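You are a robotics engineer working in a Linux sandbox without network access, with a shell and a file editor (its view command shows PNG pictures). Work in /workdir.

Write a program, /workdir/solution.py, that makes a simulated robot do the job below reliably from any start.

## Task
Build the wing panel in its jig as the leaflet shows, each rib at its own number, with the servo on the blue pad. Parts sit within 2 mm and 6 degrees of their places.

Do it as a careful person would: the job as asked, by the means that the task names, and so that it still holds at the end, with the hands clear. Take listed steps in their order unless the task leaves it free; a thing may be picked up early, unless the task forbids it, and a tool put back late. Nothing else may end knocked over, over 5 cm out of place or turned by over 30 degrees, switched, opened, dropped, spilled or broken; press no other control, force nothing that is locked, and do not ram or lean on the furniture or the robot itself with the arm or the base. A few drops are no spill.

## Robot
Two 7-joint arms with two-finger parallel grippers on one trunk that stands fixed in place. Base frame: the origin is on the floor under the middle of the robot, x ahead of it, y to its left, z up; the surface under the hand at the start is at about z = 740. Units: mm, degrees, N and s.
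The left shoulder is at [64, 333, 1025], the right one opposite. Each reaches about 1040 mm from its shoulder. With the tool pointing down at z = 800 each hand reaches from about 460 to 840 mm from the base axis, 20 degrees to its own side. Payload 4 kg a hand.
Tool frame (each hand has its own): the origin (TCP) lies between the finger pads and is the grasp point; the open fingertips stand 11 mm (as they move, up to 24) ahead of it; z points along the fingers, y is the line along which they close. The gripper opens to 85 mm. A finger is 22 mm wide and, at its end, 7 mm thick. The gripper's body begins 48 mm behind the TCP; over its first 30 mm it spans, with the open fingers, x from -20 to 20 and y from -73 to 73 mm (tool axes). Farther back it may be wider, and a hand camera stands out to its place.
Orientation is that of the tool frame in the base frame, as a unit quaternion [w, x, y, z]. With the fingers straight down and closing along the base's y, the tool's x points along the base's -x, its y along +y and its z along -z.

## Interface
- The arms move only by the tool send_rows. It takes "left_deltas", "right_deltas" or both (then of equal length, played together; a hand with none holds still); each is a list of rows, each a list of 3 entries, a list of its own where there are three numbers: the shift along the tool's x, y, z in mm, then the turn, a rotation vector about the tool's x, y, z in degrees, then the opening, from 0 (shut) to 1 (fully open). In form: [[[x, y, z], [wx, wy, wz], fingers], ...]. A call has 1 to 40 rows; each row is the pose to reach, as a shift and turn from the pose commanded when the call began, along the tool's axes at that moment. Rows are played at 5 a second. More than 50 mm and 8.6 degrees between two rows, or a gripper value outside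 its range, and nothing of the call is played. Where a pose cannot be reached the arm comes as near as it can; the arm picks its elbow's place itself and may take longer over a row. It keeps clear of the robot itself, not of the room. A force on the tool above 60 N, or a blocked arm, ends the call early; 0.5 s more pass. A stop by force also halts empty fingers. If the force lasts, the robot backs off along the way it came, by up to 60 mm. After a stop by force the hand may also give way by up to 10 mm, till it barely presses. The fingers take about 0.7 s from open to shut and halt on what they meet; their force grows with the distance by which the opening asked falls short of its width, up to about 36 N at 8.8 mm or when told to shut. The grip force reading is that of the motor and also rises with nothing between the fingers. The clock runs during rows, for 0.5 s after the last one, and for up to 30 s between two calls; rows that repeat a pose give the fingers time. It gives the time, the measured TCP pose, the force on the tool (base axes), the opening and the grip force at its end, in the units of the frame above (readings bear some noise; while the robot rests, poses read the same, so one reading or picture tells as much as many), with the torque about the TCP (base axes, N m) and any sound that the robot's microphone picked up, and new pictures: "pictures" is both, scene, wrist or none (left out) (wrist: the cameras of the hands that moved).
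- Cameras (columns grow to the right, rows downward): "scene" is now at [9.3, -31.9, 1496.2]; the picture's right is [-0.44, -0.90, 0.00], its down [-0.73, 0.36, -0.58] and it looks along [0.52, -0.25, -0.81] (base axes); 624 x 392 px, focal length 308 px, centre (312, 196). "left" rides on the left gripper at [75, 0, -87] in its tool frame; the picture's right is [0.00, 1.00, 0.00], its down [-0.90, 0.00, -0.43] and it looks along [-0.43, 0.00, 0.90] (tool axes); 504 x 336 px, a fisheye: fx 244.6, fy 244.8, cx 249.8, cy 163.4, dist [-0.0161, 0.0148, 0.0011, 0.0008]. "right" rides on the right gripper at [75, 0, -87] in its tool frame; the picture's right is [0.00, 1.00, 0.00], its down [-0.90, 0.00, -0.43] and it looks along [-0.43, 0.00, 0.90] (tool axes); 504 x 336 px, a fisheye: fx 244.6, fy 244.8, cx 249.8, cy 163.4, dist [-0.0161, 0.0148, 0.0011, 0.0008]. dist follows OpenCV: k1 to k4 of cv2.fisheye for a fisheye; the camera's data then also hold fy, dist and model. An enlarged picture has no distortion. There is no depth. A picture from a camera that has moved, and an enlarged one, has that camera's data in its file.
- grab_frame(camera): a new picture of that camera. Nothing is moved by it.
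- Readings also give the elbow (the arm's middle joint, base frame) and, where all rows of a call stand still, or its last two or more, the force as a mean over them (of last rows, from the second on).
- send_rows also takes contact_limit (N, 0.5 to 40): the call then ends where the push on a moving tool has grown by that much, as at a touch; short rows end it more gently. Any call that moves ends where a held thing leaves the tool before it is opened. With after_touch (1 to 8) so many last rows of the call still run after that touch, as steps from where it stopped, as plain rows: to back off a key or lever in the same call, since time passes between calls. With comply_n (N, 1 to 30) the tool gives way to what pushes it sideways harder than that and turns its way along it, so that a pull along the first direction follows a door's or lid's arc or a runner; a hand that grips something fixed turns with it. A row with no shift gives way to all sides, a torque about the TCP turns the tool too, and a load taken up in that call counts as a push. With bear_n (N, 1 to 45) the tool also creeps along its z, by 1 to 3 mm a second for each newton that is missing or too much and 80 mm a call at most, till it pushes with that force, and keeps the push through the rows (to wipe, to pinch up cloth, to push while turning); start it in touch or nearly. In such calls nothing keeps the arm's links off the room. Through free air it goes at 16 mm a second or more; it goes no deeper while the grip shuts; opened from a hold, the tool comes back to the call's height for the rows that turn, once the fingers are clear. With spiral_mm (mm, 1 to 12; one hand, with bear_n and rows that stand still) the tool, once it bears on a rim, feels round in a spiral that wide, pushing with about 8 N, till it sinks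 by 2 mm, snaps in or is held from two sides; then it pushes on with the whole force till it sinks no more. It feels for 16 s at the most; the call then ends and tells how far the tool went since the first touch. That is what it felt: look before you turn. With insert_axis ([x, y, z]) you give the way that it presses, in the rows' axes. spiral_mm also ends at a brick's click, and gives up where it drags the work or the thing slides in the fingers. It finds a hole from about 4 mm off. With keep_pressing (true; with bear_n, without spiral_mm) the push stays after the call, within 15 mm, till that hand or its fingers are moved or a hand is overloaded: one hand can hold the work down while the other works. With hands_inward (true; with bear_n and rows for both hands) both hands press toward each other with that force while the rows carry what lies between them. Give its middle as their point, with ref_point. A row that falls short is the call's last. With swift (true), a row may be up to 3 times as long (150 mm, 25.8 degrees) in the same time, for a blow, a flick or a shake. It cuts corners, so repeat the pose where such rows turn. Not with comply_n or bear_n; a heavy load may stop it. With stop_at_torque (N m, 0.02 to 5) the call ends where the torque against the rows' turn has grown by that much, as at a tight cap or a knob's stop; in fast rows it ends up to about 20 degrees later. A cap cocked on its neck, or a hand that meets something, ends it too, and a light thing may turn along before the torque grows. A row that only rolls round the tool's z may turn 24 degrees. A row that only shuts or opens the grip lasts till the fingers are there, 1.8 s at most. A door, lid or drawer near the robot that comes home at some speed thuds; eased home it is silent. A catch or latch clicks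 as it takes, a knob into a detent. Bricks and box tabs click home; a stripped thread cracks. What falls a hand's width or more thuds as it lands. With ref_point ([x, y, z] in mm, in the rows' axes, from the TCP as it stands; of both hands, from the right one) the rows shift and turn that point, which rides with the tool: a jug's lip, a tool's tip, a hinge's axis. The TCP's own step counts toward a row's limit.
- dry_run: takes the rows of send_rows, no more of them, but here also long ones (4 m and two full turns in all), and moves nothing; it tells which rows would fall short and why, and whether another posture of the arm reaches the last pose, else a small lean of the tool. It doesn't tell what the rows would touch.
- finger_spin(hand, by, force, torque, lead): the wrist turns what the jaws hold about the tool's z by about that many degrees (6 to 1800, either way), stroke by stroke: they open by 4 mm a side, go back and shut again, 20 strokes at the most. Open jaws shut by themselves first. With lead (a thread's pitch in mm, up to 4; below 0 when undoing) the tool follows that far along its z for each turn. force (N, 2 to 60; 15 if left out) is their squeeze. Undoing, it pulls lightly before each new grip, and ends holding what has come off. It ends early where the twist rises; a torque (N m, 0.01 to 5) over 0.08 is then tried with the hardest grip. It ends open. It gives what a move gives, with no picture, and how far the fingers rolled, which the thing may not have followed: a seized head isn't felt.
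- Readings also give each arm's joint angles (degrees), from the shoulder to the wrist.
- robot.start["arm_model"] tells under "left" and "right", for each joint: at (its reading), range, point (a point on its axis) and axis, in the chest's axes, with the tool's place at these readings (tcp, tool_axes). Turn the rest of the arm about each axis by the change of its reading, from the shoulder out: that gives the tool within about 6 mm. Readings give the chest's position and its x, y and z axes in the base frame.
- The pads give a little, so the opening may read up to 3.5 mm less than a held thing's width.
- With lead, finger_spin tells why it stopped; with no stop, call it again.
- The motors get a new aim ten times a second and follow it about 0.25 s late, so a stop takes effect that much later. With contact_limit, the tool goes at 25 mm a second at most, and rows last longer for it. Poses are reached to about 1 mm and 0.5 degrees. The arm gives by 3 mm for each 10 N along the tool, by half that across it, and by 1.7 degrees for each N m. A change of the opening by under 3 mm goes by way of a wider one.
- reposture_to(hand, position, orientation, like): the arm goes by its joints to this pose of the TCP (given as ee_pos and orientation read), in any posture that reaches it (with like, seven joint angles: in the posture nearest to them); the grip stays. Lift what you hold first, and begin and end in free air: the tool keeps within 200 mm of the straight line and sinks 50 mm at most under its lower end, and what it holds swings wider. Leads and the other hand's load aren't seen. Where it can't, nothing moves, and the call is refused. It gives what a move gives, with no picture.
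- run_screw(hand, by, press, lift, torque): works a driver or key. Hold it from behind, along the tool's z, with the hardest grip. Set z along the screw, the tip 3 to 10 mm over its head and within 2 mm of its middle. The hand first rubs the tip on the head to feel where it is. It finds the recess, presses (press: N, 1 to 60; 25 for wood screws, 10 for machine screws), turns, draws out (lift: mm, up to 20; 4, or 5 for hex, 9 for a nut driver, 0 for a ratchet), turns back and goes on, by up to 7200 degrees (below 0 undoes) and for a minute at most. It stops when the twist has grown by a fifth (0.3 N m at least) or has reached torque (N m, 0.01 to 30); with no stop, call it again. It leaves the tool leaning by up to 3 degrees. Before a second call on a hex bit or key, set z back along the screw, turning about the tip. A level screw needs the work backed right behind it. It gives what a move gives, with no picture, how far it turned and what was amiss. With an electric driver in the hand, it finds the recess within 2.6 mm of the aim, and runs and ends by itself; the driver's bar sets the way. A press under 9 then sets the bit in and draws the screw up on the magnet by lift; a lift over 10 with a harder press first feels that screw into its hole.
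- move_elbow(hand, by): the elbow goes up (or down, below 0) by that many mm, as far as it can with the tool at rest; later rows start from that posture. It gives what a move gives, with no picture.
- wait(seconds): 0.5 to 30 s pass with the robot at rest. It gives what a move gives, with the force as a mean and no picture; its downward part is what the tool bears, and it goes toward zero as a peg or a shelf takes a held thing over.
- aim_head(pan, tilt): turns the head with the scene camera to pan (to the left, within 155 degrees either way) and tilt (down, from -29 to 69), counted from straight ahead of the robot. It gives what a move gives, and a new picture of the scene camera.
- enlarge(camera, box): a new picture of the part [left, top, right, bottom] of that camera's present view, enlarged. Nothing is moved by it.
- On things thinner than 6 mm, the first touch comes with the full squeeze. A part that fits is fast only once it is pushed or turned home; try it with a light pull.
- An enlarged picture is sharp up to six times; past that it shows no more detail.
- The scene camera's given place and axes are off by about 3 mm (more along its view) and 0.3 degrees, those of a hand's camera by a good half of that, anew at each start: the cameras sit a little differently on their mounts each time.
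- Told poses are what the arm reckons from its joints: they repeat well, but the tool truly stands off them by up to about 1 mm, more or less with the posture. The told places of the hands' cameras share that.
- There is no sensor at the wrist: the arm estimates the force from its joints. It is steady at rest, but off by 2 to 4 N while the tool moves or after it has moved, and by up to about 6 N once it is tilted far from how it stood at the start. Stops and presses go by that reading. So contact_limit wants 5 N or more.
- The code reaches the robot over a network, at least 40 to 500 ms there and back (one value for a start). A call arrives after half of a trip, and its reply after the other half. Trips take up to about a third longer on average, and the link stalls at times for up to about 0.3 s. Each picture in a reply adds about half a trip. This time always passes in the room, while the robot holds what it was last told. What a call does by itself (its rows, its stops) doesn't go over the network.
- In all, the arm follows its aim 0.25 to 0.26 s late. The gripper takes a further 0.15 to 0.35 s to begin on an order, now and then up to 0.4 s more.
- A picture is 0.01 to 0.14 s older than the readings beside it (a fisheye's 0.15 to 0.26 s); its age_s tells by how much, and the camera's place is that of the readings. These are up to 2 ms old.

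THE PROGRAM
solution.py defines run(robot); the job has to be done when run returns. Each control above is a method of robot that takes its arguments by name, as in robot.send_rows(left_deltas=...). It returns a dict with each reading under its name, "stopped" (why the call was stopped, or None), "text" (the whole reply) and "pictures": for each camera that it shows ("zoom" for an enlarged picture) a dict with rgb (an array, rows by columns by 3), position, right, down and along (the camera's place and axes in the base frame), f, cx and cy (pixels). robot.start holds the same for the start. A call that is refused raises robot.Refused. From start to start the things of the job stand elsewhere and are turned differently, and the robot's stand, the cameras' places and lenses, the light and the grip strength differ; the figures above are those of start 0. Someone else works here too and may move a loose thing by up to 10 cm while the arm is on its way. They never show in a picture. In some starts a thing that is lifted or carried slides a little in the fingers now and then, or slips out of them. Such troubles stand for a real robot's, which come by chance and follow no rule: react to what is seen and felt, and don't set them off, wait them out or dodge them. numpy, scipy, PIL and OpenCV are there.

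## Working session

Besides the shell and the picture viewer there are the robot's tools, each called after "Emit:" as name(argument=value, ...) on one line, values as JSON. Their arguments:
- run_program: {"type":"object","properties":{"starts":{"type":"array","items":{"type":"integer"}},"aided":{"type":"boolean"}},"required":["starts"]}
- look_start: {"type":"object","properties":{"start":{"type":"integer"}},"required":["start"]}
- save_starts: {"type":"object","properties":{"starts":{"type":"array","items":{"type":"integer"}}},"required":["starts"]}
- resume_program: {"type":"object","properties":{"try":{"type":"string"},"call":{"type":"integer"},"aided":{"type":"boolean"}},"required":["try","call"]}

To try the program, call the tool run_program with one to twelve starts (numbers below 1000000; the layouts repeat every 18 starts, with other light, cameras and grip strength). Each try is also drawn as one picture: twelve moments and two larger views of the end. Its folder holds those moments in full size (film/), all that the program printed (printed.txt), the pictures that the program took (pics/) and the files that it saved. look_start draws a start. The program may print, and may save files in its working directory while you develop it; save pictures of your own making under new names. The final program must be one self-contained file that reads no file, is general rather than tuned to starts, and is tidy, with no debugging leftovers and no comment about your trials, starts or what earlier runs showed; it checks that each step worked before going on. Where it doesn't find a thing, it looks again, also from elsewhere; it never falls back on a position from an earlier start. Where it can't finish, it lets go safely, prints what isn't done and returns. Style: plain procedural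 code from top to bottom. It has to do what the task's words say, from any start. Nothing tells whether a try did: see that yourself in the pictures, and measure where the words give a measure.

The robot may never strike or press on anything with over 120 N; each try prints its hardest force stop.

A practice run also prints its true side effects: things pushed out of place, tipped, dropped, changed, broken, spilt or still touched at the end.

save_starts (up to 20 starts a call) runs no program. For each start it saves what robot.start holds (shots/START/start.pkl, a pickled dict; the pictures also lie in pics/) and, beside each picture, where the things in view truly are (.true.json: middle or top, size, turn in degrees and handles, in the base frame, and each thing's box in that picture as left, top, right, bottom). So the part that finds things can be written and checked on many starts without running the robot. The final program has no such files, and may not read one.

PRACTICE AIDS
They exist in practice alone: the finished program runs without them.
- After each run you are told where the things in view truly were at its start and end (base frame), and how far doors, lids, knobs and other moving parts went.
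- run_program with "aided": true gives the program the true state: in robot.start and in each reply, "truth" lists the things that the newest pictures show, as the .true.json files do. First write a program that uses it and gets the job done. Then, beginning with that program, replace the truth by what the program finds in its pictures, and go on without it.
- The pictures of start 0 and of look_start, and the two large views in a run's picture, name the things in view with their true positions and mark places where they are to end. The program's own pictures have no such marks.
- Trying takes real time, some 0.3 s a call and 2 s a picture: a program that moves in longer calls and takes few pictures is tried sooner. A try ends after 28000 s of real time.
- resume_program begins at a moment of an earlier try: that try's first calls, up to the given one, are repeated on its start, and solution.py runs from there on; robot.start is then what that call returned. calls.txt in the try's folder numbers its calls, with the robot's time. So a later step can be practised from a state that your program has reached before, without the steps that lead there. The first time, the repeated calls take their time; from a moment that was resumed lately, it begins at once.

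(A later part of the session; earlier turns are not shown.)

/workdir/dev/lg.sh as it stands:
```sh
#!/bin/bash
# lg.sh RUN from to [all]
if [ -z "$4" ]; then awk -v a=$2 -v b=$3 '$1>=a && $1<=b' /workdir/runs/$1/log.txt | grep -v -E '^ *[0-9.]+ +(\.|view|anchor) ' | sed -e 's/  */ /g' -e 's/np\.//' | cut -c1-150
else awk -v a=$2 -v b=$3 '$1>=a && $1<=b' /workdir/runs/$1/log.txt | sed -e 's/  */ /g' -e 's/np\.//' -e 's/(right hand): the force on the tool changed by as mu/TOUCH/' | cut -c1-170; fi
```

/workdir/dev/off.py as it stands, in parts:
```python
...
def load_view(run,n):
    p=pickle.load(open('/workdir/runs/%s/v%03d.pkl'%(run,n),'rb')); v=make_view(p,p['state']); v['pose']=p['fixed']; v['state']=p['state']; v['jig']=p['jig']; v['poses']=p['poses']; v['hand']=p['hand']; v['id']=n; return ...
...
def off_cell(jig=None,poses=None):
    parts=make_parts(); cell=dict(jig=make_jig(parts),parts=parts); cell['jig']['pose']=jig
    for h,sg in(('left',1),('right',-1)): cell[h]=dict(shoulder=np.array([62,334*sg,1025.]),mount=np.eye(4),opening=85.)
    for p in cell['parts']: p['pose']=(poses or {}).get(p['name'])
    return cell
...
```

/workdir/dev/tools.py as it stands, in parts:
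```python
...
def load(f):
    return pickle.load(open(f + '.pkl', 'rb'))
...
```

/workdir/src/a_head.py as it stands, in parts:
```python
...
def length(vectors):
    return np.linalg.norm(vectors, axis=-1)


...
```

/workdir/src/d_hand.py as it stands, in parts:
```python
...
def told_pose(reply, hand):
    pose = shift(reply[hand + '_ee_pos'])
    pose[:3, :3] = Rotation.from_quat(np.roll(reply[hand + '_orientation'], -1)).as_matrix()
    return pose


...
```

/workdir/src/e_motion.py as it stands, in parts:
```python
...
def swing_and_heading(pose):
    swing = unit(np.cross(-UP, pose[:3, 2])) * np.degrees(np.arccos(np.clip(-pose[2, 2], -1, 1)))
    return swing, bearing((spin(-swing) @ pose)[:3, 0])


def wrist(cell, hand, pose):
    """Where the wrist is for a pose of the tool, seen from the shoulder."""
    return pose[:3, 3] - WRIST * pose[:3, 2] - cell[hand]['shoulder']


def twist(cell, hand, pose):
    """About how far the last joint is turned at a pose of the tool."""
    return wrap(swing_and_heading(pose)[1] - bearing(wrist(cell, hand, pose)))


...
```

Emit:
run_program(starts=[3,6,14,19,22,25,26,28,29,30,32,35])

```text
start 3: the program ran to its end; ended at 872 s after 444 calls; force stops 0; side effects: none; picture: runs/015_start3/film.png
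truly, at the start (base frame, mm): leading edge strip middle [540.0, -612.0, 765.0], turned -180.0 degrees; dark comb spar middle [540.0, -643.0, 767.0], turned -180.0 degrees; red comb spar middle [540.0, -672.0, 765.0], turned -180.0 degrees; trailing edge strip middle [540.0, -708.0, 763.0], turned -180.0 degrees; carbon spar middle [540.0, -744.0, 763.0], turned -180.0 degrees; spruce stringer middle [540.0, -773.0, 763.0], turned -180.0 degrees; spruce stringer middle [540.0, -802.0, 763.0], turned -180.0 degrees; wing rib middle [622.0, -75.0, 767.0], turned -90.0 degrees; wing rib middle [622.0, 5.0, 767.0], turned -90.0 degrees; wing rib middle [622.0, -115.0, 767.0], turned -90.0 degrees; wing rib middle [622.0, -35.0, 767.0], turned -90.0 degrees; wing rib middle [438.0, -15.0, 767.0], turned -90.0 degrees; wing rib middle [438.0, -95.0, 767.0], turned -90.0 degrees; wing rib middle [438.0, 25.0, 767.0], turned -90.0 degrees; wing rib middle [438.0, -135.0, 767.0], turned -90.0 degrees; wing rib middle [438.0, -55.0, 767.0], turned -90.0 degrees
truly, at the end (base frame, mm): leading edge strip middle [473.0, -380.0, 781.0], turned -90.0 degrees; dark comb spar middle [520.0, -380.0, 783.0], turned -90.0 degrees; red comb spar middle [572.0, -380.0, 781.0], turned 90.0 degrees; trailing edge strip middle [634.0, -380.0, 778.0], turned 81.0 degrees; carbon spar middle [540.0, -744.0, 763.0], turned -180.0 degrees; spruce stringer middle [540.0, -773.0, 763.0], turned -180.0 degrees; spruce stringer middle [540.0, -802.0, 763.0], turned 180.0 degrees; wing rib middle [563.0, -228.0, 787.0], turned -90.0 degrees; wing rib middle [560.0, -266.0, 787.0], turned -90.0 degrees; wing rib middle [622.0, -115.0, 767.0], turned -90.0 degrees; wing rib middle [622.0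, -35.0, 767.0], turned -90.0 degrees; wing rib middle [438.0, -15.0, 767.0], turned -90.0 degrees; wing rib middle [438.0, -95.0, 767.0], turned -90.0 degrees; wing rib middle [438.0, 25.0, 767.0], turned -90.0 degrees; wing rib middle [438.0, -135.0, 767.0], turned -90.0 degrees; wing rib middle [438.0, -55.0, 767.0], turned -90.0 degrees
/workdir/runs/015_start3
dark comb: it did not get through
trailing edge: it slipped out of the fingers
trailing edge: it does not show in the fingers
rib 1: it did not get through
test over

start 6: the program ran to its end; ended at 773 s after 432 calls; force stops 0; side effects: none; picture: runs/015_start6/film.png
truly, at the start (base frame, mm): leading edge strip middle [640.0, -512.0, 765.0], turned -180.0 degrees; dark comb spar middle [640.0, -543.0, 767.0], turned -180.0 degrees; red comb spar middle [640.0, -572.0, 765.0], turned -180.0 degrees; trailing edge strip middle [640.0, -608.0, 763.0], turned -180.0 degrees; carbon spar middle [640.0, -644.0, 763.0], turned -180.0 degrees; spruce stringer middle [640.0, -673.0, 763.0], turned -180.0 degrees; spruce stringer middle [669.0, -780.0, 747.0], turned 157.0 degrees; wing rib middle [722.0, 25.0, 767.0], turned -90.0 degrees; wing rib middle [722.0, 105.0, 767.0], turned -90.0 degrees; wing rib middle [722.0, -15.0, 767.0], turned -90.0 degrees; wing rib middle [722.0, 65.0, 767.0], turned -90.0 degrees; wing rib middle [538.0, 85.0, 767.0], turned -90.0 degrees; wing rib middle [538.0, 5.0, 767.0], turned -90.0 degrees; wing rib middle [538.0, 125.0, 767.0], turned -90.0 degrees; wing rib middle [538.0, -35.0, 767.0], turned -90.0 degrees; wing rib middle [538.0, 45.0, 767.0], turned -90.0 degrees
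truly, at the end (base frame, mm): leading edge strip middle [574.0, -280.0, 781.0], turned -90.0 degrees; dark comb spar middle [620.0, -279.0, 783.0], turned 90.0 degrees; red comb spar middle [672.0, -279.0, 781.0], turned 90.0 degrees; trailing edge strip middle [735.0, -279.0, 779.0], turned -99.0 degrees; carbon spar middle [640.0, -644.0, 763.0], turned -180.0 degrees; spruce stringer middle [640.0, -673.0, 763.0], turned -180.0 degrees; spruce stringer middle [669.0, -780.0, 747.0], turned 157.0 degrees; wing rib middle [663.0, -127.0, 787.0], turned -90.0 degrees; wing rib middle [661.0, -165.0, 787.0], turned -90.0 degrees; wing rib middle [658.0, -203.0, 787.0], turned -90.0 degrees; wing rib middle [722.0, 65.0, 767.0], turned -90.0 degrees; wing rib middle [538.0, 85.0, 767.0], turned -90.0 degrees; wing rib middle [538.0, 5.0, 767.0], turned -90.0 degrees; wing rib middle [538.0, 125.0, 767.0], turned -90.0 degrees; wing rib middle [538.0, -35.0, 767.0], turned -90.0 degrees; wing rib middle [538.0, 45.0, 767.0], turned -90.0 degrees
/workdir/runs/015_start6
test over

start 14: the program ran to its end; ended at 1202 s after 646 calls; force stops 0; side effects: none; picture: runs/015_start14/film.png
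truly, at the start (base frame, mm): leading edge strip middle [440.0, -462.0, 765.0], turned -180.0 degrees; dark comb spar middle [486.0, -718.0, 747.0], turned -6.0 degrees; red comb spar middle [440.0, -522.0, 765.0], turned -180.0 degrees; trailing edge strip middle [440.0, -558.0, 763.0], turned -180.0 degrees; carbon spar middle [440.0, -594.0, 763.0], turned -180.0 degrees; spruce stringer middle [440.0, -623.0, 763.0], turned -180.0 degrees; spruce stringer middle [440.0, -652.0, 763.0], turned -180.0 degrees; wing rib middle [522.0, 75.0, 767.0], turned -90.0 degrees; wing rib middle [522.0, 155.0, 767.0], turned -90.0 degrees; wing rib middle [522.0, 35.0, 767.0], turned -90.0 degrees; wing rib middle [522.0, 115.0, 767.0], turned -90.0 degrees; wing rib middle [338.0, 135.0, 767.0], turned -90.0 degrees; wing rib middle [338.0, 55.0, 767.0], turned -90.0 degrees; wing rib middle [338.0, 175.0, 767.0], turned -90.0 degrees; wing rib middle [338.0, 15.0, 767.0], turned -90.0 degrees; wing rib middle [338.0, 95.0, 767.0], turned -90.0 degrees
truly, at the end (base frame, mm): leading edge strip middle [374.0, -229.0, 781.0], turned -90.0 degrees; dark comb spar middle [420.0, -230.0, 783.0], turned -90.0 degrees; red comb spar middle [472.0, -230.0, 781.0], turned 90.0 degrees; trailing edge strip middle [534.0, -230.0, 779.0], turned -99.0 degrees; carbon spar middle [440.0, -594.0, 763.0], turned -180.0 degrees; spruce stringer middle [440.0, -623.0, 763.0], turned -180.0 degrees; spruce stringer middle [440.0, -652.0, 763.0], turned -180.0 degrees; wing rib middle [463.0, -77.0, 787.0], turned -90.0 degrees; wing rib middle [460.0, -116.0, 787.0], turned -90.0 degrees; wing rib middle [457.0, -154.0, 787.0], turned -90.0 degrees; wing rib middle [420.0, -20.0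, 751.0], turned 147.0 degrees; wing rib middle [338.0, 135.0, 767.0], turned -90.0 degrees; wing rib middle [338.0, 55.0, 767.0], turned -90.0 degrees; wing rib middle [338.0, 175.0, 767.0], turned -90.0 degrees; wing rib middle [338.0, 15.0, 767.0], turned -90.0 degrees; wing rib middle [338.0, 95.0, 767.0], turned -90.0 degrees
/workdir/runs/015_start14
rib 4: it slipped out of the fingers
Not done, out of place: rib 4, rib 5, rib 6, rib 7, rib 8, rib 9, servo, carbon spar, front stringer, rear stringer

start 19: the program ran to its end; ended at 1384 s after 666 calls; force stops 0; side effects: none; picture: runs/015_start19/film.png
truly, at the start (base frame, mm): leading edge strip middle [540.0, -562.0, 765.0], turned -180.0 degrees; dark comb spar middle [344.0, -495.0, 747.0], turned 89.0 degrees; red comb spar middle [540.0, -622.0, 765.0], turned -180.0 degrees; trailing edge strip middle [540.0, -658.0, 763.0], turned -180.0 degrees; carbon spar middle [503.0, -696.0, 751.0], turned 5.0 degrees; spruce stringer middle [650.0, -827.0, 742.0], turned 178.0 degrees; spruce stringer middle [540.0, -752.0, 763.0], turned -180.0 degrees; wing rib middle [622.0, -25.0, 767.0], turned -90.0 degrees; wing rib middle [622.0, 55.0, 767.0], turned -90.0 degrees; wing rib middle [622.0, -65.0, 767.0], turned -90.0 degrees; wing rib middle [622.0, 15.0, 767.0], turned -90.0 degrees; wing rib middle [438.0, 35.0, 767.0], turned -90.0 degrees; wing rib middle [438.0, -45.0, 767.0], turned -90.0 degrees; wing rib middle [438.0, 75.0, 767.0], turned -90.0 degrees; wing rib middle [438.0, -85.0, 767.0], turned -90.0 degrees; wing rib middle [438.0, -5.0, 767.0], turned -90.0 degrees
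truly, at the end (base frame, mm): leading edge strip middle [474.0, -329.0, 781.0], turned -90.0 degrees; dark comb spar middle [521.0, -330.0, 783.0], turned 90.0 degrees; red comb spar middle [573.0, -330.0, 781.0], turned 90.0 degrees; trailing edge strip middle [635.0, -329.0, 779.0], turned -99.0 degrees; carbon spar middle [521.0, -329.0, 795.0], turned 90.0 degrees; spruce stringer middle [498.0, -330.0, 793.0], turned 90.0 degrees; spruce stringer middle [545.0, -329.0, 795.0], turned 90.0 degrees; wing rib middle [563.0, -178.0, 787.0], turned -90.0 degrees; wing rib middle [560.0, -216.0, 787.0], turned -90.0 degrees; wing rib middle [558.0, -254.0, 787.0], turned -90.0 degrees; wing rib middle [555.0, -292.0, 787.0], turned -90.0 degrees; wing rib middle [552.0, -330.0, 787.0], turned -90.0 degrees; wing rib middle [549.0, -368.0, 787.0], turned -90.0 degrees; wing rib middle [546.0, -406.0, 787.0], turned -90.0 degrees; wing rib middle [543.0, -444.0, 787.0], turned -90.0 degrees; wing rib middle [540.0, -482.0, 787.0], turned -90.0 degrees
/workdir/runs/015_start19
The wing panel is built.

start 22: the program ran to its end; ended at 1281 s after 753 calls; force stops 0; side effects: none; picture: runs/015_start22/film.png
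truly, at the start (base frame, mm): leading edge strip middle [490.0, -512.0, 765.0], turned -180.0 degrees; dark comb spar middle [490.0, -543.0, 767.0], turned 180.0 degrees; red comb spar middle [490.0, -572.0, 765.0], turned 180.0 degrees; trailing edge strip middle [490.0, -608.0, 763.0], turned -180.0 degrees; carbon spar middle [548.0, -733.0, 750.0], turned -16.0 degrees; spruce stringer middle [490.0, -673.0, 763.0], turned 180.0 degrees; spruce stringer middle [544.0, -748.0, 748.0], turned -20.0 degrees; wing rib middle [572.0, 25.0, 767.0], turned -90.0 degrees; wing rib middle [572.0, 105.0, 767.0], turned -90.0 degrees; wing rib middle [572.0, -15.0, 767.0], turned -90.0 degrees; wing rib middle [572.0, 65.0, 767.0], turned -90.0 degrees; wing rib middle [388.0, 85.0, 767.0], turned -90.0 degrees; wing rib middle [388.0, 5.0, 767.0], turned -90.0 degrees; wing rib middle [388.0, 125.0, 767.0], turned -90.0 degrees; wing rib middle [388.0, -35.0, 767.0], turned -90.0 degrees; wing rib middle [388.0, 45.0, 767.0], turned -90.0 degrees
truly, at the end (base frame, mm): leading edge strip middle [423.0, -280.0, 781.0], turned -90.0 degrees; dark comb spar middle [470.0, -280.0, 783.0], turned 90.0 degrees; red comb spar middle [522.0, -280.0, 781.0], turned 90.0 degrees; trailing edge strip middle [584.0, -280.0, 779.0], turned -99.0 degrees; carbon spar middle [470.0, -280.0, 795.0], turned -90.0 degrees; spruce stringer middle [447.0, -280.0, 793.0], turned -90.0 degrees; spruce stringer middle [494.0, -280.0, 795.0], turned -90.0 degrees; wing rib middle [513.0, -128.0, 787.0], turned -90.0 degrees; wing rib middle [510.0, -166.0, 787.0], turned -90.0 degrees; wing rib middle [507.0, -204.0, 787.0], turned -90.0 degrees; wing rib middle [504.0, -242.0, 787.0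], turned -90.0 degrees; wing rib middle [501.0, -280.0, 787.0], turned -90.0 degrees; wing rib middle [498.0, -318.0, 787.0], turned -90.0 degrees; wing rib middle [495.0, -356.0, 787.0], turned -90.0 degrees; wing rib middle [492.0, -394.0, 787.0], turned -90.0 degrees; wing rib middle [489.0, -432.0, 787.0], turned -90.0 degrees
/workdir/runs/015_start22
The wing panel is built.

start 25: the program ran to its end; ended at 1369 s after 815 calls; force stops 0; side effects: none; picture: runs/015_start25/film.png
truly, at the start (base frame, mm): leading edge strip middle [590.0, -562.0, 765.0], turned -180.0 degrees; dark comb spar middle [590.0, -593.0, 767.0], turned -180.0 degrees; red comb spar middle [590.0, -622.0, 765.0], turned -180.0 degrees; trailing edge strip middle [630.0, -830.0, 742.0], turned -12.0 degrees; carbon spar middle [590.0, -694.0, 763.0], turned -180.0 degrees; spruce stringer middle [590.0, -723.0, 763.0], turned -180.0 degrees; spruce stringer middle [590.0, -752.0, 763.0], turned -180.0 degrees; wing rib middle [672.0, -25.0, 767.0], turned -90.0 degrees; wing rib middle [672.0, 55.0, 767.0], turned -90.0 degrees; wing rib middle [672.0, -65.0, 767.0], turned -90.0 degrees; wing rib middle [672.0, 15.0, 767.0], turned -90.0 degrees; wing rib middle [488.0, 35.0, 767.0], turned -90.0 degrees; wing rib middle [488.0, -45.0, 767.0], turned -90.0 degrees; wing rib middle [488.0, 75.0, 767.0], turned -90.0 degrees; wing rib middle [488.0, -85.0, 767.0], turned -90.0 degrees; wing rib middle [488.0, -5.0, 767.0], turned -90.0 degrees
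truly, at the end (base frame, mm): leading edge strip middle [524.0, -330.0, 781.0], turned -90.0 degrees; dark comb spar middle [571.0, -329.0, 783.0], turned 90.0 degrees; red comb spar middle [623.0, -329.0, 781.0], turned 90.0 degrees; trailing edge strip middle [685.0, -330.0, 779.0], turned -99.0 degrees; carbon spar middle [571.0, -328.0, 795.0], turned -90.0 degrees; spruce stringer middle [548.0, -330.0, 793.0], turned -90.0 degrees; spruce stringer middle [595.0, -329.0, 795.0], turned -90.0 degrees; wing rib middle [614.0, -177.0, 787.0], turned -90.0 degrees; wing rib middle [611.0, -215.0, 787.0], turned -90.0 degrees; wing rib middle [608.0, -253.0, 787.0], turned -90.0 degrees; wing rib middle [605.0, -291.0, 787.0], turned -90.0 degrees; wing rib middle [602.0, -329.0, 787.0], turned -90.0 degrees; wing rib middle [599.0, -367.0, 787.0], turned -90.0 degrees; wing rib middle [596.0, -405.0, 787.0], turned -90.0 degrees; wing rib middle [593.0, -443.0, 787.0], turned -90.0 degrees; wing rib middle [590.0, -481.0, 787.0], turned -90.0 degrees
/workdir/runs/015_start25
trailing edge: the fingers missed it
rib 7: there is no room for the fingers
rib 8: it slipped out of the fingers
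The wing panel is built.

start 26: the program ran to its end; ended at 3058 s after 1398 calls; force stops 0; side effects: none; picture: runs/015_start26/film.png
truly, at the start (base frame, mm): leading edge strip middle [640.0, -562.0, 765.0], turned -180.0 degrees; dark comb spar middle [640.0, -593.0, 767.0], turned -180.0 degrees; red comb spar middle [640.0, -622.0, 765.0], turned -180.0 degrees; trailing edge strip middle [640.0, -658.0, 763.0], turned -180.0 degrees; carbon spar middle [734.0, -755.0, 751.0], turned 159.0 degrees; spruce stringer middle [684.0, -774.0, 750.0], turned 167.0 degrees; spruce stringer middle [663.0, -778.0, 750.0], turned -13.0 degrees; wing rib middle [722.0, -25.0, 767.0], turned -90.0 degrees; wing rib middle [722.0, 55.0, 767.0], turned -90.0 degrees; wing rib middle [722.0, -65.0, 767.0], turned -90.0 degrees; wing rib middle [722.0, 15.0, 767.0], turned -90.0 degrees; wing rib middle [538.0, 35.0, 767.0], turned -90.0 degrees; wing rib middle [538.0, -45.0, 767.0], turned -90.0 degrees; wing rib middle [538.0, 75.0, 767.0], turned -90.0 degrees; wing rib middle [538.0, -85.0, 767.0], turned -90.0 degrees; wing rib middle [538.0, -5.0, 767.0], turned -90.0 degrees
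truly, at the end (base frame, mm): leading edge strip middle [574.0, -330.0, 781.0], turned -90.0 degrees; dark comb spar middle [620.0, -329.0, 783.0], turned 90.0 degrees; red comb spar middle [672.0, -329.0, 781.0], turned 90.0 degrees; trailing edge strip middle [735.0, -330.0, 779.0], turned -99.0 degrees; carbon spar middle [620.0, -329.0, 795.0], turned -90.0 degrees; spruce stringer middle [644.0, -329.0, 795.0], turned 90.0 degrees; spruce stringer middle [597.0, -323.0, 793.0], turned 90.0 degrees; wing rib middle [663.0, -177.0, 787.0], turned -90.0 degrees; wing rib middle [660.0, -215.0, 787.0], turned -90.0 degrees; wing rib middle [657.0, -253.0, 787.0], turned -90.0 degrees; wing rib middle [654.0, -291.0, 787.0], turned -90.0 degrees; wing rib middle [651.0, -329.0, 787.0], turned -90.0 degrees; wing rib middle [648.0, -367.0, 787.0], turned -90.0 degrees; wing rib middle [645.0, -405.0, 787.0], turned -90.0 degrees; wing rib middle [642.0, -443.0, 787.0], turned -90.0 degrees; wing rib middle [639.0, -481.0, 787.0], turned -90.0 degrees
/workdir/runs/015_start26
front stringer: the fingers missed it
front stringer: the fingers missed it
front stringer: the fingers missed it
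front stringer: the fingers missed it
front stringer: the fingers missed it
front stringer: the fingers missed it
front stringer: the fingers missed it
dark comb: there is no room to lay it down
front stringer: the fingers missed it
front stringer: the fingers missed it
The wing panel is built.

start 28: the program ran to its end; ended at 1233 s after 776 calls; force stops 0; side effects: none; picture: runs/015_start28/film.png
truly, at the start (base frame, mm): leading edge strip middle [540.0, -512.0, 765.0], turned -180.0 degrees; dark comb spar middle [540.0, -543.0, 767.0], turned -180.0 degrees; red comb spar middle [540.0, -572.0, 765.0], turned -180.0 degrees; trailing edge strip middle [540.0, -608.0, 763.0], turned -180.0 degrees; carbon spar middle [540.0, -644.0, 763.0], turned -180.0 degrees; spruce stringer middle [540.0, -673.0, 763.0], turned -180.0 degrees; spruce stringer middle [579.0, -724.0, 750.0], turned 164.0 degrees; wing rib middle [622.0, 25.0, 767.0], turned -90.0 degrees; wing rib middle [622.0, 105.0, 767.0], turned -90.0 degrees; wing rib middle [622.0, -15.0, 767.0], turned -90.0 degrees; wing rib middle [622.0, 65.0, 767.0], turned -90.0 degrees; wing rib middle [438.0, 85.0, 767.0], turned -90.0 degrees; wing rib middle [438.0, 5.0, 767.0], turned -90.0 degrees; wing rib middle [438.0, 125.0, 767.0], turned -90.0 degrees; wing rib middle [438.0, -35.0, 767.0], turned -90.0 degrees; wing rib middle [438.0, 45.0, 767.0], turned -90.0 degrees
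truly, at the end (base frame, mm): leading edge strip middle [474.0, -280.0, 781.0], turned -90.0 degrees; dark comb spar middle [520.0, -280.0, 783.0], turned 90.0 degrees; red comb spar middle [572.0, -280.0, 781.0], turned 90.0 degrees; trailing edge strip middle [635.0, -280.0, 779.0], turned -99.0 degrees; carbon spar middle [520.0, -279.0, 795.0], turned -90.0 degrees; spruce stringer middle [544.0, -264.0, 795.0], turned -90.0 degrees; spruce stringer middle [497.0, -279.0, 793.0], turned -90.0 degrees; wing rib middle [563.0, -128.0, 787.0], turned -90.0 degrees; wing rib middle [560.0, -166.0, 787.0], turned -90.0 degrees; wing rib middle [557.0, -204.0, 787.0], turned -90.0 degrees; wing rib middle [554.0, -242.0, 787.0], turned -90.0 degrees; wing rib middle [551.0, -279.0, 787.0], turned -90.0 degrees; wing rib middle [548.0, -317.0, 787.0], turned -90.0 degrees; wing rib middle [545.0, -355.0, 787.0], turned -90.0 degrees; wing rib middle [542.0, -393.0, 787.0], turned -90.0 degrees; wing rib middle [539.0, -432.0, 787.0], turned -90.0 degrees
/workdir/runs/015_start28
The wing panel is built.

start 29: the program ran to its end; ended at 1146 s after 664 calls; force stops 0; side effects: none; picture: runs/015_start29/film.png
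truly, at the start (base frame, mm): leading edge strip middle [440.0, -512.0, 765.0], turned -180.0 degrees; dark comb spar middle [440.0, -543.0, 767.0], turned -180.0 degrees; red comb spar middle [440.0, -572.0, 765.0], turned -180.0 degrees; trailing edge strip middle [440.0, -608.0, 763.0], turned -180.0 degrees; carbon spar middle [440.0, -644.0, 763.0], turned -180.0 degrees; spruce stringer middle [443.0, -813.0, 742.0], turned 24.0 degrees; spruce stringer middle [483.0, -823.0, 742.0], turned -155.0 degrees; wing rib middle [522.0, 25.0, 767.0], turned -90.0 degrees; wing rib middle [522.0, 105.0, 767.0], turned -90.0 degrees; wing rib middle [522.0, -15.0, 767.0], turned -90.0 degrees; wing rib middle [522.0, 65.0, 767.0], turned -90.0 degrees; wing rib middle [338.0, 85.0, 767.0], turned -90.0 degrees; wing rib middle [338.0, 5.0, 767.0], turned -90.0 degrees; wing rib middle [338.0, 125.0, 767.0], turned -90.0 degrees; wing rib middle [338.0, -35.0, 767.0], turned -90.0 degrees; wing rib middle [338.0, 45.0, 767.0], turned -90.0 degrees
truly, at the end (base frame, mm): leading edge strip middle [373.0, -280.0, 781.0], turned -90.0 degrees; dark comb spar middle [420.0, -279.0, 783.0], turned 90.0 degrees; red comb spar middle [472.0, -279.0, 781.0], turned 90.0 degrees; trailing edge strip middle [535.0, -280.0, 779.0], turned -99.0 degrees; carbon spar middle [420.0, -279.0, 795.0], turned -90.0 degrees; spruce stringer middle [397.0, -280.0, 793.0], turned 90.0 degrees; spruce stringer middle [444.0, -279.0, 795.0], turned -90.0 degrees; wing rib middle [463.0, -127.0, 787.0], turned -90.0 degrees; wing rib middle [460.0, -165.0, 787.0], turned -90.0 degrees; wing rib middle [457.0, -203.0, 787.0], turned -90.0 degrees; wing rib middle [454.0, -241.0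, 787.0], turned -90.0 degrees; wing rib middle [451.0, -279.0, 787.0], turned -90.0 degrees; wing rib middle [448.0, -317.0, 787.0], turned -90.0 degrees; wing rib middle [445.0, -355.0, 787.0], turned -90.0 degrees; wing rib middle [442.0, -393.0, 787.0], turned -90.0 degrees; wing rib middle [439.0, -432.0, 787.0], turned -90.0 degrees
/workdir/runs/015_start29
rib 7: it slipped out of the fingers
servo: it slipped out of the fingers
The wing panel is built.

start 30: the program ran to its end; ended at 1086 s after 527 calls; force stops 0; side effects: none; picture: runs/015_start30/film.png
truly, at the start (base frame, mm): leading edge strip middle [440.0, -562.0, 765.0], turned -180.0 degrees; dark comb spar middle [440.0, -593.0, 767.0], turned -180.0 degrees; red comb spar middle [441.0, -847.0, 744.0], turned 169.0 degrees; trailing edge strip middle [440.0, -658.0, 763.0], turned -180.0 degrees; carbon spar middle [440.0, -694.0, 763.0], turned -180.0 degrees; spruce stringer middle [440.0, -723.0, 763.0], turned -180.0 degrees; spruce stringer middle [440.0, -752.0, 763.0], turned -180.0 degrees; wing rib middle [522.0, -25.0, 767.0], turned -90.0 degrees; wing rib middle [522.0, 55.0, 767.0], turned -90.0 degrees; wing rib middle [522.0, -65.0, 767.0], turned -90.0 degrees; wing rib middle [522.0, 15.0, 767.0], turned -90.0 degrees; wing rib middle [338.0, 35.0, 767.0], turned -90.0 degrees; wing rib middle [338.0, -45.0, 767.0], turned -90.0 degrees; wing rib middle [338.0, 75.0, 767.0], turned -90.0 degrees; wing rib middle [338.0, -85.0, 767.0], turned -90.0 degrees; wing rib middle [338.0, -5.0, 767.0], turned -90.0 degrees
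truly, at the end (base frame, mm): leading edge strip middle [440.0, -562.0, 765.0], turned -180.0 degrees; dark comb spar middle [420.0, -330.0, 783.0], turned 90.0 degrees; red comb spar middle [441.0, -847.0, 744.0], turned 169.0 degrees; trailing edge strip middle [440.0, -658.0, 763.0], turned -180.0 degrees; carbon spar middle [440.0, -694.0, 763.0], turned -180.0 degrees; spruce stringer middle [440.0, -723.0, 763.0], turned -180.0 degrees; spruce stringer middle [440.0, -752.0, 763.0], turned -180.0 degrees; wing rib middle [522.0, -25.0, 767.0], turned -90.0 degrees; wing rib middle [522.0, 55.0, 767.0], turned -90.0 degrees; wing rib middle [522.0, -65.0, 767.0], turned -90.0 degrees; wing rib middle [522.0, 15.0, 767.0], turned -90.0 degrees; wing rib middle [338.0, 35.0, 767.0], turned -90.0 degrees; wing rib middle [338.0, -45.0, 767.0], turned -90.0 degrees; wing rib middle [338.0, 75.0, 767.0], turned -90.0 degrees; wing rib middle [338.0, -85.0, 767.0], turned -90.0 degrees; wing rib middle [338.0, -5.0, 767.0], turned -90.0 degrees
/workdir/runs/015_start30
red comb: the fingers met something
red comb: it has moved
red comb: the fingers met something
red comb: it has moved
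red comb: the fingers met something
red comb: it has moved
red comb: the fingers met something
red comb: the fingers met something
red comb: the fingers met something
red comb: the fingers met something
Not done, out of place: red comb, leading edge, trailing edge, rib 1, rib 2, rib 3, rib 4, rib 5, rib 6, rib 7, rib 8, rib 9, servo, carbon spar, front stringer, rear stringer

start 32: the program ran to its end; ended at 917 s after 480 calls; force stops 0; side effects: none; picture: runs/015_start32/film.png
truly, at the start (base frame, mm): leading edge strip middle [440.0, -462.0, 765.0], turned -180.0 degrees; dark comb spar middle [486.0, -718.0, 747.0], turned -6.0 degrees; red comb spar middle [440.0, -522.0, 765.0], turned 180.0 degrees; trailing edge strip middle [440.0, -558.0, 763.0], turned -180.0 degrees; carbon spar middle [440.0, -594.0, 763.0], turned 180.0 degrees; spruce stringer middle [440.0, -623.0, 763.0], turned 180.0 degrees; spruce stringer middle [440.0, -652.0, 763.0], turned 180.0 degrees; wing rib middle [522.0, 75.0, 767.0], turned -90.0 degrees; wing rib middle [522.0, 155.0, 767.0], turned -90.0 degrees; wing rib middle [522.0, 35.0, 767.0], turned -90.0 degrees; wing rib middle [522.0, 115.0, 767.0], turned -90.0 degrees; wing rib middle [338.0, 135.0, 767.0], turned -90.0 degrees; wing rib middle [338.0, 55.0, 767.0], turned -90.0 degrees; wing rib middle [338.0, 175.0, 767.0], turned -90.0 degrees; wing rib middle [338.0, 15.0, 767.0], turned -90.0 degrees; wing rib middle [338.0, 95.0, 767.0], turned -90.0 degrees
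truly, at the end (base frame, mm): leading edge strip middle [440.0, -462.0, 765.0], turned -180.0 degrees; dark comb spar middle [486.0, -718.0, 747.0], turned -6.0 degrees; red comb spar middle [440.0, -522.0, 765.0], turned -180.0 degrees; trailing edge strip middle [440.0, -558.0, 763.0], turned -180.0 degrees; carbon spar middle [440.0, -594.0, 763.0], turned -180.0 degrees; spruce stringer middle [440.0, -623.0, 763.0], turned -180.0 degrees; spruce stringer middle [440.0, -652.0, 763.0], turned -180.0 degrees; wing rib middle [522.0, 75.0, 767.0], turned -90.0 degrees; wing rib middle [522.0, 155.0, 767.0], turned -90.0 degrees; wing rib middle [522.0, 35.0, 767.0], turned -90.0 degrees; wing rib middle [522.0, 115.0, 767.0], turned -90.0 degrees; wing rib middle [338.0, 135.0, 767.0], turned -90.0 degrees; wing rib middle [338.0, 55.0, 767.0], turned -90.0 degrees; wing rib middle [338.0, 175.0, 767.0], turned -90.0 degrees; wing rib middle [338.0, 15.0, 767.0], turned -90.0 degrees; wing rib middle [338.0, 95.0, 767.0], turned -90.0 degrees
/workdir/runs/015_start32
dark comb: the fingers met something
dark comb: the fingers met something
dark comb: the fingers met something
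dark comb: the fingers met something
dark comb: the fingers met something
dark comb: the fingers met something
dark comb: the fingers met something
dark comb: the fingers met something
dark comb: the fingers met something
dark comb: the fingers met something
Not done, out of place: dark comb, red comb, leading edge, trailing edge, rib 1, rib 2, rib 3, rib 4, rib 5, rib 6, rib 7, rib 8, rib 9, servo, carbon spar, front stringer, rear stringer

start 35: the program crashed; ended at 2817 s after 1187 calls; force stops 0; side effects: none; picture: runs/015_start35/film.png
truly, at the start (base frame, mm): leading edge strip middle [540.0, -512.0, 765.0], turned -180.0 degrees; dark comb spar middle [540.0, -543.0, 767.0], turned 180.0 degrees; red comb spar middle [540.0, -572.0, 765.0], turned 180.0 degrees; trailing edge strip middle [540.0, -608.0, 763.0], turned -180.0 degrees; carbon spar middle [631.0, -669.0, 751.0], turned 10.0 degrees; spruce stringer middle [543.0, -821.0, 742.0], turned -22.0 degrees; spruce stringer middle [540.0, -702.0, 763.0], turned 180.0 degrees; wing rib middle [622.0, 25.0, 767.0], turned -90.0 degrees; wing rib middle [622.0, 105.0, 767.0], turned -90.0 degrees; wing rib middle [622.0, -15.0, 767.0], turned -90.0 degrees; wing rib middle [622.0, 65.0, 767.0], turned -90.0 degrees; wing rib middle [438.0, 85.0, 767.0], turned -90.0 degrees; wing rib middle [438.0, 5.0, 767.0], turned -90.0 degrees; wing rib middle [438.0, 125.0, 767.0], turned -90.0 degrees; wing rib middle [438.0, -35.0, 767.0], turned -90.0 degrees; wing rib middle [438.0, 45.0, 767.0], turned -90.0 degrees
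truly, at the end (base frame, mm): leading edge strip middle [479.0, -281.0, 781.0], turned -89.0 degrees; dark comb spar middle [397.0, -971.0, 747.0], turned -90.0 degrees; red comb spar middle [578.0, -279.0, 781.0], turned 91.0 degrees; trailing edge strip middle [641.0, -278.0, 779.0], turned -98.0 degrees; carbon spar middle [648.0, -667.0, 751.0], turned 10.0 degrees; spruce stringer middle [543.0, -821.0, 742.0], turned -22.0 degrees; spruce stringer middle [551.0, -702.0, 763.0], turned -179.0 degrees; wing rib middle [626.0, 26.0, 767.0], turned -90.0 degrees; wing rib middle [604.0, -55.0, 759.0], turned -90.0 degrees; wing rib middle [627.0, -14.0, 767.0], turned -89.0 degrees; wing rib middle [420.0, -289.0, 759.0], turned 180.0 degrees; wing rib middle [567.0, -500.0, 759.0], turned -90.0 degrees; wing rib middle [442.0, 4.0, 767.0], turned -89.0 degrees; wing rib middle [371.0, -895.0, 750.0], turned 90.0 degrees; wing rib middle [374.0, -857.0, 750.0], turned 90.0 degrees; wing rib middle [377.0, -819.0, 750.0], turned 90.0 degrees
/workdir/runs/015_start35
carbon spar: it did not get through
dark comb: it does not go in
Traceback (most recent call last):
  File "solution.py", line 1752, in run
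    try: _run0(robot)
         ~~~~~^^^^^^^
  File "solution.py", line 1651, in run
    build(cell)
    ~~~~~^^^^^^
  File "solution.py", line 1627, in build
    vain_searches[lost['name']] += not search(cell, lost)
                                       ~~~~~~^^^^^^^^^^^^
  File "solution.py", line 1698, in g
    try: r = f(*a, **k)
             ~^^^^^^^^^
  File "solution.py", line 1085, in search
    if search_at(cell, part, middle, views):
       ~~~~~~~~~^^^^^^^^^^^^^^^^^^^^^^^^^^^
  File "solution.py", line 1063, in search_at
    close = close_views(cell, part, rough['pose'])
  File "solution.py", line 1020, in close_views
    for view in look(cell, (middle + pose[:3, 3]) / 2, slant[:2], along, 200):
                ~~~~^^^^^^^^^^^^^^^^^^^^^^^^^^^^^^^^^^^^^^^^^^^^^^^^^^^^^^^^^
  File "solution.py", line 745, in look
    travel(cell, 'right', pose, opening=85)
    ~~~~~~^^^^^^^^^^^^^^^^^^^^^^^^^^^^^^^^^
  File "solution.py", line 626, in travel
    move(cell, hand, target, opening)
    ~~~~^^^^^^^^^^^^^^^^^^^^^^^^^^^^^
  File "solution.py", line 598, in move
    return follow(cell, hand, waypoints(cell, hand, target, step, load) + [target] * 2)
  File "solution.py", line 589, in follow
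    stopped = play(cell, hand, path[first:first + 22], **options)
  File "solution.py", line 1675, in play
    s = _play(cell, hand, path, **options); r = cell['reply']
  File "solution.py", line 578, in play
    cell['reply'] = cell['robot'].send_rows(**{hand + '_deltas': rows}, **options)
                    ~~~~~~~~~~~~~~~~~~~~~~~^^^^^^^^^^^^^^^^^^^^^^^^^^^^^^^^^^^^^^^
Refused: row 1 steps farther than a row can; nothing moved
```

```bash
cd /workdir; L=$(grep -n 'SETBACK' runs/015_start32/log.txt | head -1 | cut -d: -f1); sed -n "$((L-9)),$((L))p" runs/015_start32/log.txt | sed -e 's/  */ /g' -e 's/(right hand): the force on the tool changed by as mu/TOUCH/' | cut -c1-170; echo; L=$(grep -n 'SETBACK' runs/015_start30/log.txt | head -1 | cut -d: -f1); sed -n "$((L-9)),$((L))p" runs/015_start30/log.txt | sed -e 's/  */ /g' -e 's/(right hand): the force on the tool changed by as mu/TOUCH/' | cut -c1-170; grep -E 'SEARCHED|confirm red|grasp red|JIG' runs/015_start30/log.txt | sed -e 's/  */ /g' | head -14;  grep -E 'SEARCHED|confirm dark|grasp dark|JIG' runs/015_start32/log.txt | sed -e 's/  */ /g' | head -10
```

```text
 159.2 confirm dark comb True 0.91/1.00 330 [ 65.3 -488.5 -20.5] y173.8 p0.0 r-0 
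 159.2 grasp dark comb ('cost 0.6 open 17.0 w 5.0', False, array([-9.5, 0. , -4.6]), 'h-6 s0')
 161.1 . r 13 [ 74.7 -489.6 95. ] h-6 s0 res [-45.1 104.6 1.7 -1.5 2.2 81.8] F [0.1, 1.0, 1.7] gap 17.2 h right hand out of reach, approached as far as the arm can: row 1
 161.9 . r 13 [ 74.8 -489.6 43.9] h-6 s0 res [-43.3 103.6 52.7 -1.5 2.3 81.3] F [0.0, 1.0, 1.1] gap 17.2 h right hand out of reach, approached as far as the arm can: row 
 161.9 view 27 right 
 162.9 . r 13 [ 74.9 -488.9 22.9] h-6 s0 res [-42.5 102.7 71.8 -2. 1.9 79.8] F [1.1, -1.4, 2.2] gap 17.2 h right hand out of reach, approached as far as the arm can: row 
 164.2 . r 22 [ 45.1 -416.7 66.2] h50 s2 res [-9.8 30.4 27.9 -0.8 1.1 22.6] F [0.6, 0.3, 1.8] gap 17.2 h right hand out of reach, approached as far as the arm can: row 3 
 165.7 . r 4 [ 35.3 -386.3 94.1] h73 s3 res [ 0. 0. -0.1 0. 0. 0. ] F [0.5, 0.2, 1.5] gap 17.2 
 167.5 . r 6 [ 35.5 -384.2 139. ] h73 s3 res [ 0.1 -0.8 -0.4 0. 0. 0. ] F [2.3, 1.3, -0.2] gap 17.2 
 167.5 SETBACK in take the fingers met something

 224.2 confirm red comb True 0.86/1.00 465 [ 21.6 -517.4 -22.5] y169.1 p0.0 r-0 
 224.2 grasp red comb ('cost 0.6 open 15.0 w 3.0', True, array([-9.5, -0. , -4.6]), 'h-11 s0')
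 226.3 . r 19 [ 30.9 -519.2 95. ] h-11 s0 res [ 9.7 70.8 -0.8 -35.2 -22.1 -90. ] F [-1.0, 0.1, 0.0] gap 14.4 h right hand out of reach, approached as far as the arm can: 
 227.2 . r 19 [ 30.9 -519.2 41.9] h-11 s0 res [ 10.2 71.4 52.3 -35.2 -22.1 -90. ] F [-0.8, 1.1, -1.5] gap 14.4 h right hand out of reach, approached as far as the arm can
 227.2 view 41 right 
 228.5 . r 19 [ 30.9 -519.2 20.9] h-11 s0 res [ 10.7 71. 73.2 -35.1 -21.6 -89.3] F [-0.5, 0.3, 0.1] gap 14.4 h right hand out of reach, approached as far as the arm can: 
 229.7 . r 22 [ 37.8 -473. 58.8] h-71 s24 res [ 5.7 25.8 35.2 -16.3 -12.8 -27.3] F [-1.1, 3.6, -1.7] gap 14.4 h right hand out of reach, approached as far as the arm can:
 231.2 . r 4 [ 43.5 -447.2 94. ] h-103 s37 res [-0.2 -0.1 -0.1 0. -0. -0. ] F [-1.5, 3.0, -1.9] gap 14.4 
 232.9 . r 5 [ 50. -421. 130.] h-103 s37 res [-0.5 0. -0. 0.3 0.1 0.3] F [-1.2, 1.6, -0.6] gap 14.4 
 232.9 SETBACK in take the fingers met something
 16.8 FINDJIG True [ 421.07 -330.31 766.04]
 41.2 JIG [ 420.64 -329.65 766.79] [-0. 0.04 -0.03] mount [-0.31 0.7 -1.17]
 61.9 confirm red comb False 0.18/0.00 449 None 
 104.5 SEARCHED red comb True [ 21.6 -516.5 -22.5] y169.1 p-0.0 r-0
 164.8 SEARCHED servo True [-120.3 148.8 -12. ] y-132.3 p0.0 r0
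 224.2 confirm red comb True 0.86/1.00 465 [ 21.6 -517.4 -22.5] y169.1 p0.0 r-0 
 224.2 grasp red comb ('cost 0.6 open 15.0 w 3.0', True, array([-9.5, -0. , -4.6]), 'h-11 s0')
 281.5 SEARCHED red comb True [ 8.7 -460.9 58.9] y8.6 p28.1 r-42
 293.9 confirm red comb False 0.15/0.17 442 None 
 356.1 SEARCHED red comb True [ 11.2 -513.6 -22.5] y-10.9 p0.0 r180
 374.9 confirm red comb True 0.76/0.97 413 [ 11.5 -513.9 -18.9] y-10.8 p0.3 r179 
 374.9 grasp red comb ('cost 15.4 open 15.2 w 3.0', False, array([0. , 0. , 5.6]), 'h-11 s0')
 437.6 SEARCHED red comb True [ 5.1 -462. 57. ] y8.5 p28.1 r-38
 450.3 confirm red comb False 0.16/0.17 439 None 
 16.2 FINDJIG True [ 423.29 -230.27 767.9 ]
 39.1 JIG [ 419.87 -229.45 766.98] [-0.01 0.05 0.07] mount [-1.83 -0.78 -0.06]
 58.5 confirm dark comb False 0.12/0.06 400 None 
 92.3 SEARCHED dark comb True [ 65.6 -488.1 -20.5] y173.8 p0.0 r-0
 145.8 SEARCHED servo True [-132.6 74. -6.8] y157.9 p3.1 r-10
 159.2 confirm dark comb True 0.91/1.00 330 [ 65.3 -488.5 -20.5] y173.8 p0.0 r-0 
 159.2 grasp dark comb ('cost 0.6 open 17.0 w 5.0', False, array([-9.5, 0. , -4.6]), 'h-6 s0')
 216.1 SEARCHED dark comb True [ 65.4 -488. -20.5] y173.9 p-0.0 r-0
 236.1 confirm dark comb True 0.77/1.00 442 [ 65.2 -488.4 -20.5] y173.9 p0.0 r-0 
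 236.1 grasp dark comb ('cost 0.6 open 17.0 w 5.0', False, array([ 9.5, -0. , -4.6]), 'h-6 s0')
```

```bash
cd /workdir; grep -c 'out of reach' runs/015_*/log.txt; bash dev/lg.sh 015_start32 145 162 all | cut -c1-200; python3 - <<'EOF'
exec(open('/workdir/dev/off.py').read())
for run,ns in (('015_start32',range(21,28)),('015_start30',range(37,42))):
  for n in ns:
    v=load_view(run,n); s=v['state']; T=told_pose(s,'right'); sw,hd=swing_and_heading(T); c=off_cell(v['jig'])
    print(n,s['right_joint angles'],T[:3,3],'h%.0f s%.0f'%(hd,length(sw)),'twist %.0f'%twist(c,'right',T),'wrist',wrist(c,'right',T))
d=pickle.load(open('/workdir/shots/0/start.pkl','rb')); print(d['arm_model']['right']['range'])
EOF
grep -n -m3 'out of reach' runs/015_start32/calls.txt | cut -c1-600
```

```text
runs/015_start14/log.txt:0
runs/015_start19/log.txt:0
runs/015_start22/log.txt:0
runs/015_start25/log.txt:0
runs/015_start26/log.txt:6
runs/015_start28/log.txt:0
runs/015_start29/log.txt:0
runs/015_start3/log.txt:2
runs/015_start30/log.txt:128
runs/015_start32/log.txt:130
runs/015_start35/log.txt:10
runs/015_start6/log.txt:1
 145.8 . r 4 [-130.8 77.3 98.3] h60 s10 res [-0. -0.1 -0.2 0.1 0. 0.2] F [2.2, -0.2, 1.7] gap 85.2 
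 145.8 view 23 right 
 145.8 view 24 right zoom
 145.8 identify [-132.4 74.4 -6.4] y-22.6 p-3.1 r9 -> servo 0.67 0.72/1.00 [-132.6 74. -6.8] y157.9 p3.1 r-10
 145.8 SEARCHED servo True [-132.6 74. -6.8] y157.9 p3.1 r-10
 145.8 ===== dark comb
 156.4 . r 18 [ 65.5 -505.9 95. ] h90 s0 res [-42. 123.7 0.9 -1.9 0.8 -6.2] F [1.8, 0.3, 2.1] gap 85.2 h right hand out of reach, approached as far as the arm can: row 13
 157.2 . r 6 [ 65.5 -505.9 73.7] h90 s0 res [-40.2 123.4 22.6 -2. 0.9 -6.3] F [0.3, 0.9, 1.4] gap 85.2 h right hand out of reach, approached as far as the arm can: row 1 
 157.2 view 25 right 
 157.2 anchor 0.00 0
 158.3 . r 22 [ 65.5 -470.3 95. ] h-90 s0 res [-38. 87.3 1.5 0.8 3.3 170.1] F [1.9, 1.2, 1.2] gap 85.2 h right hand out of reach, approached as far as the arm can: row 1 
 159.2 . r 22 [ 65.5 -470.3 73.7] h-90 s0 res [-36.4 85.9 22.5 0.5 3.8 166.6] F [0.3, 0.1, 0.3] gap 85.2 h right hand out of reach, approached as far as the arm can: row 
 159.2 view 26 right 
 159.2 anchor 0.00 0
 159.2 confirm dark comb True 0.91/1.00 330 [ 65.3 -488.5 -20.5] y173.8 p0.0 r-0 
 159.2 grasp dark comb ('cost 0.6 open 17.0 w 5.0', False, array([-9.5, 0. , -4.6]), 'h-6 s0')
 161.1 . r 13 [ 74.7 -489.6 95. ] h-6 s0 res [-45.1 104.6 1.7 -1.5 2.2 81.8] F [0.1, 1.0, 1.7] gap 17.2 h right hand out of reach, approached as far as the arm can: row 1
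 161.9 . r 13 [ 74.8 -489.6 43.9] h-6 s0 res [-43.3 103.6 52.7 -1.5 2.3 81.3] F [0.0, 1.0, 1.1] gap 17.2 h right hand out of reach, approached as far as the arm can: row 
 161.9 view 27 right 
21 [-93.4, -49.0, -80.3, 136.2, -62.9, 72.8, -56.1] [ 286.5 -158.6  865.7] h-105 s10 twist -135 wrist [210.03 122.32 145.27]
22 [-93.4, -49.0, -80.3, 136.2, -62.9, 72.8, -56.1] [ 286.5 -158.6  865.7] h-105 s10 twist -135 wrist [210.03 122.32 145.27]
23 [-97.1, -33.6, -116.2, 120.4, -28.9, 55.5, 58.0] [ 289.1 -152.4  865.2] h60 s10 twist 18 wrist [253.8  227.73 145.08]
24 [-97.1, -33.6, -116.2, 120.4, -28.9, 55.5, 58.0] [ 289.1 -152.4  865.2] h60 s10 twist 18 wrist [253.8  227.73 145.08]
25 [-175.4, -69.9, -85.4, 94.4, -68.6, 90.8, 174.9] [ 445.9 -611.9  863.3] h84 s2 twist 118 wrist [ 389.31 -267.24  147.57]
26 [-175.3, -71.0, -84.2, 94.3, -70.0, 91.6, 167.9] [ 449.7 -613.8  863.2] h77 s3 twist 111 wrist [ 391.07 -266.1   147.38]
27 [-175.6, -67.9, -88.2, 93.5, -67.2, 88.0, 164.7] [ 452.  -615.3  863.6] h75 s3 twist 109 wrist [ 393.92 -268.13  147.79]
37 [-135.3, -72.0, -76.4, 116.6, -67.5, 94.1, -15.1] [ 420.6 -339.3  852.5] h-90 s1 twist -89 wrist [362.11  -7.92 136.97]
38 [-135.3, -72.0, -76.4, 116.6, -67.5, 94.1, -15.1] [ 420.6 -339.3  852.5] h-90 s1 twist -89 wrist [362.11  -7.92 136.97]
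39 [-174.1, -94.8, -78.1, 90.0, -79.6, 64.9, -23.7] [ 461.3 -774.6  804.1] h-105 s40 twist -76 wrist [ 450.06 -248.82   16.66]
40 [-175.4, -81.9, -83.8, 87.6, -67.7, 61.9, -23.9] [ 460.3 -777.7  860.7] h-105 s37 twist -75 wrist [ 447.22 -262.78   82.  ]
41 [-175.3, -80.3, -85.8, 87.7, -65.9, 60.0, -24.1] [ 461.5 -777.4  861. ] h-104 s37 twist -74 wrist [ 447.19 -262.45   82.52]
[[-175.0, 175.0], [-126.0, 126.0], [-175.0, 175.0], [2.0, 145.0], [-175.0, 175.0], [-117.0, 117.0], [-175.0, 175.0]]
```

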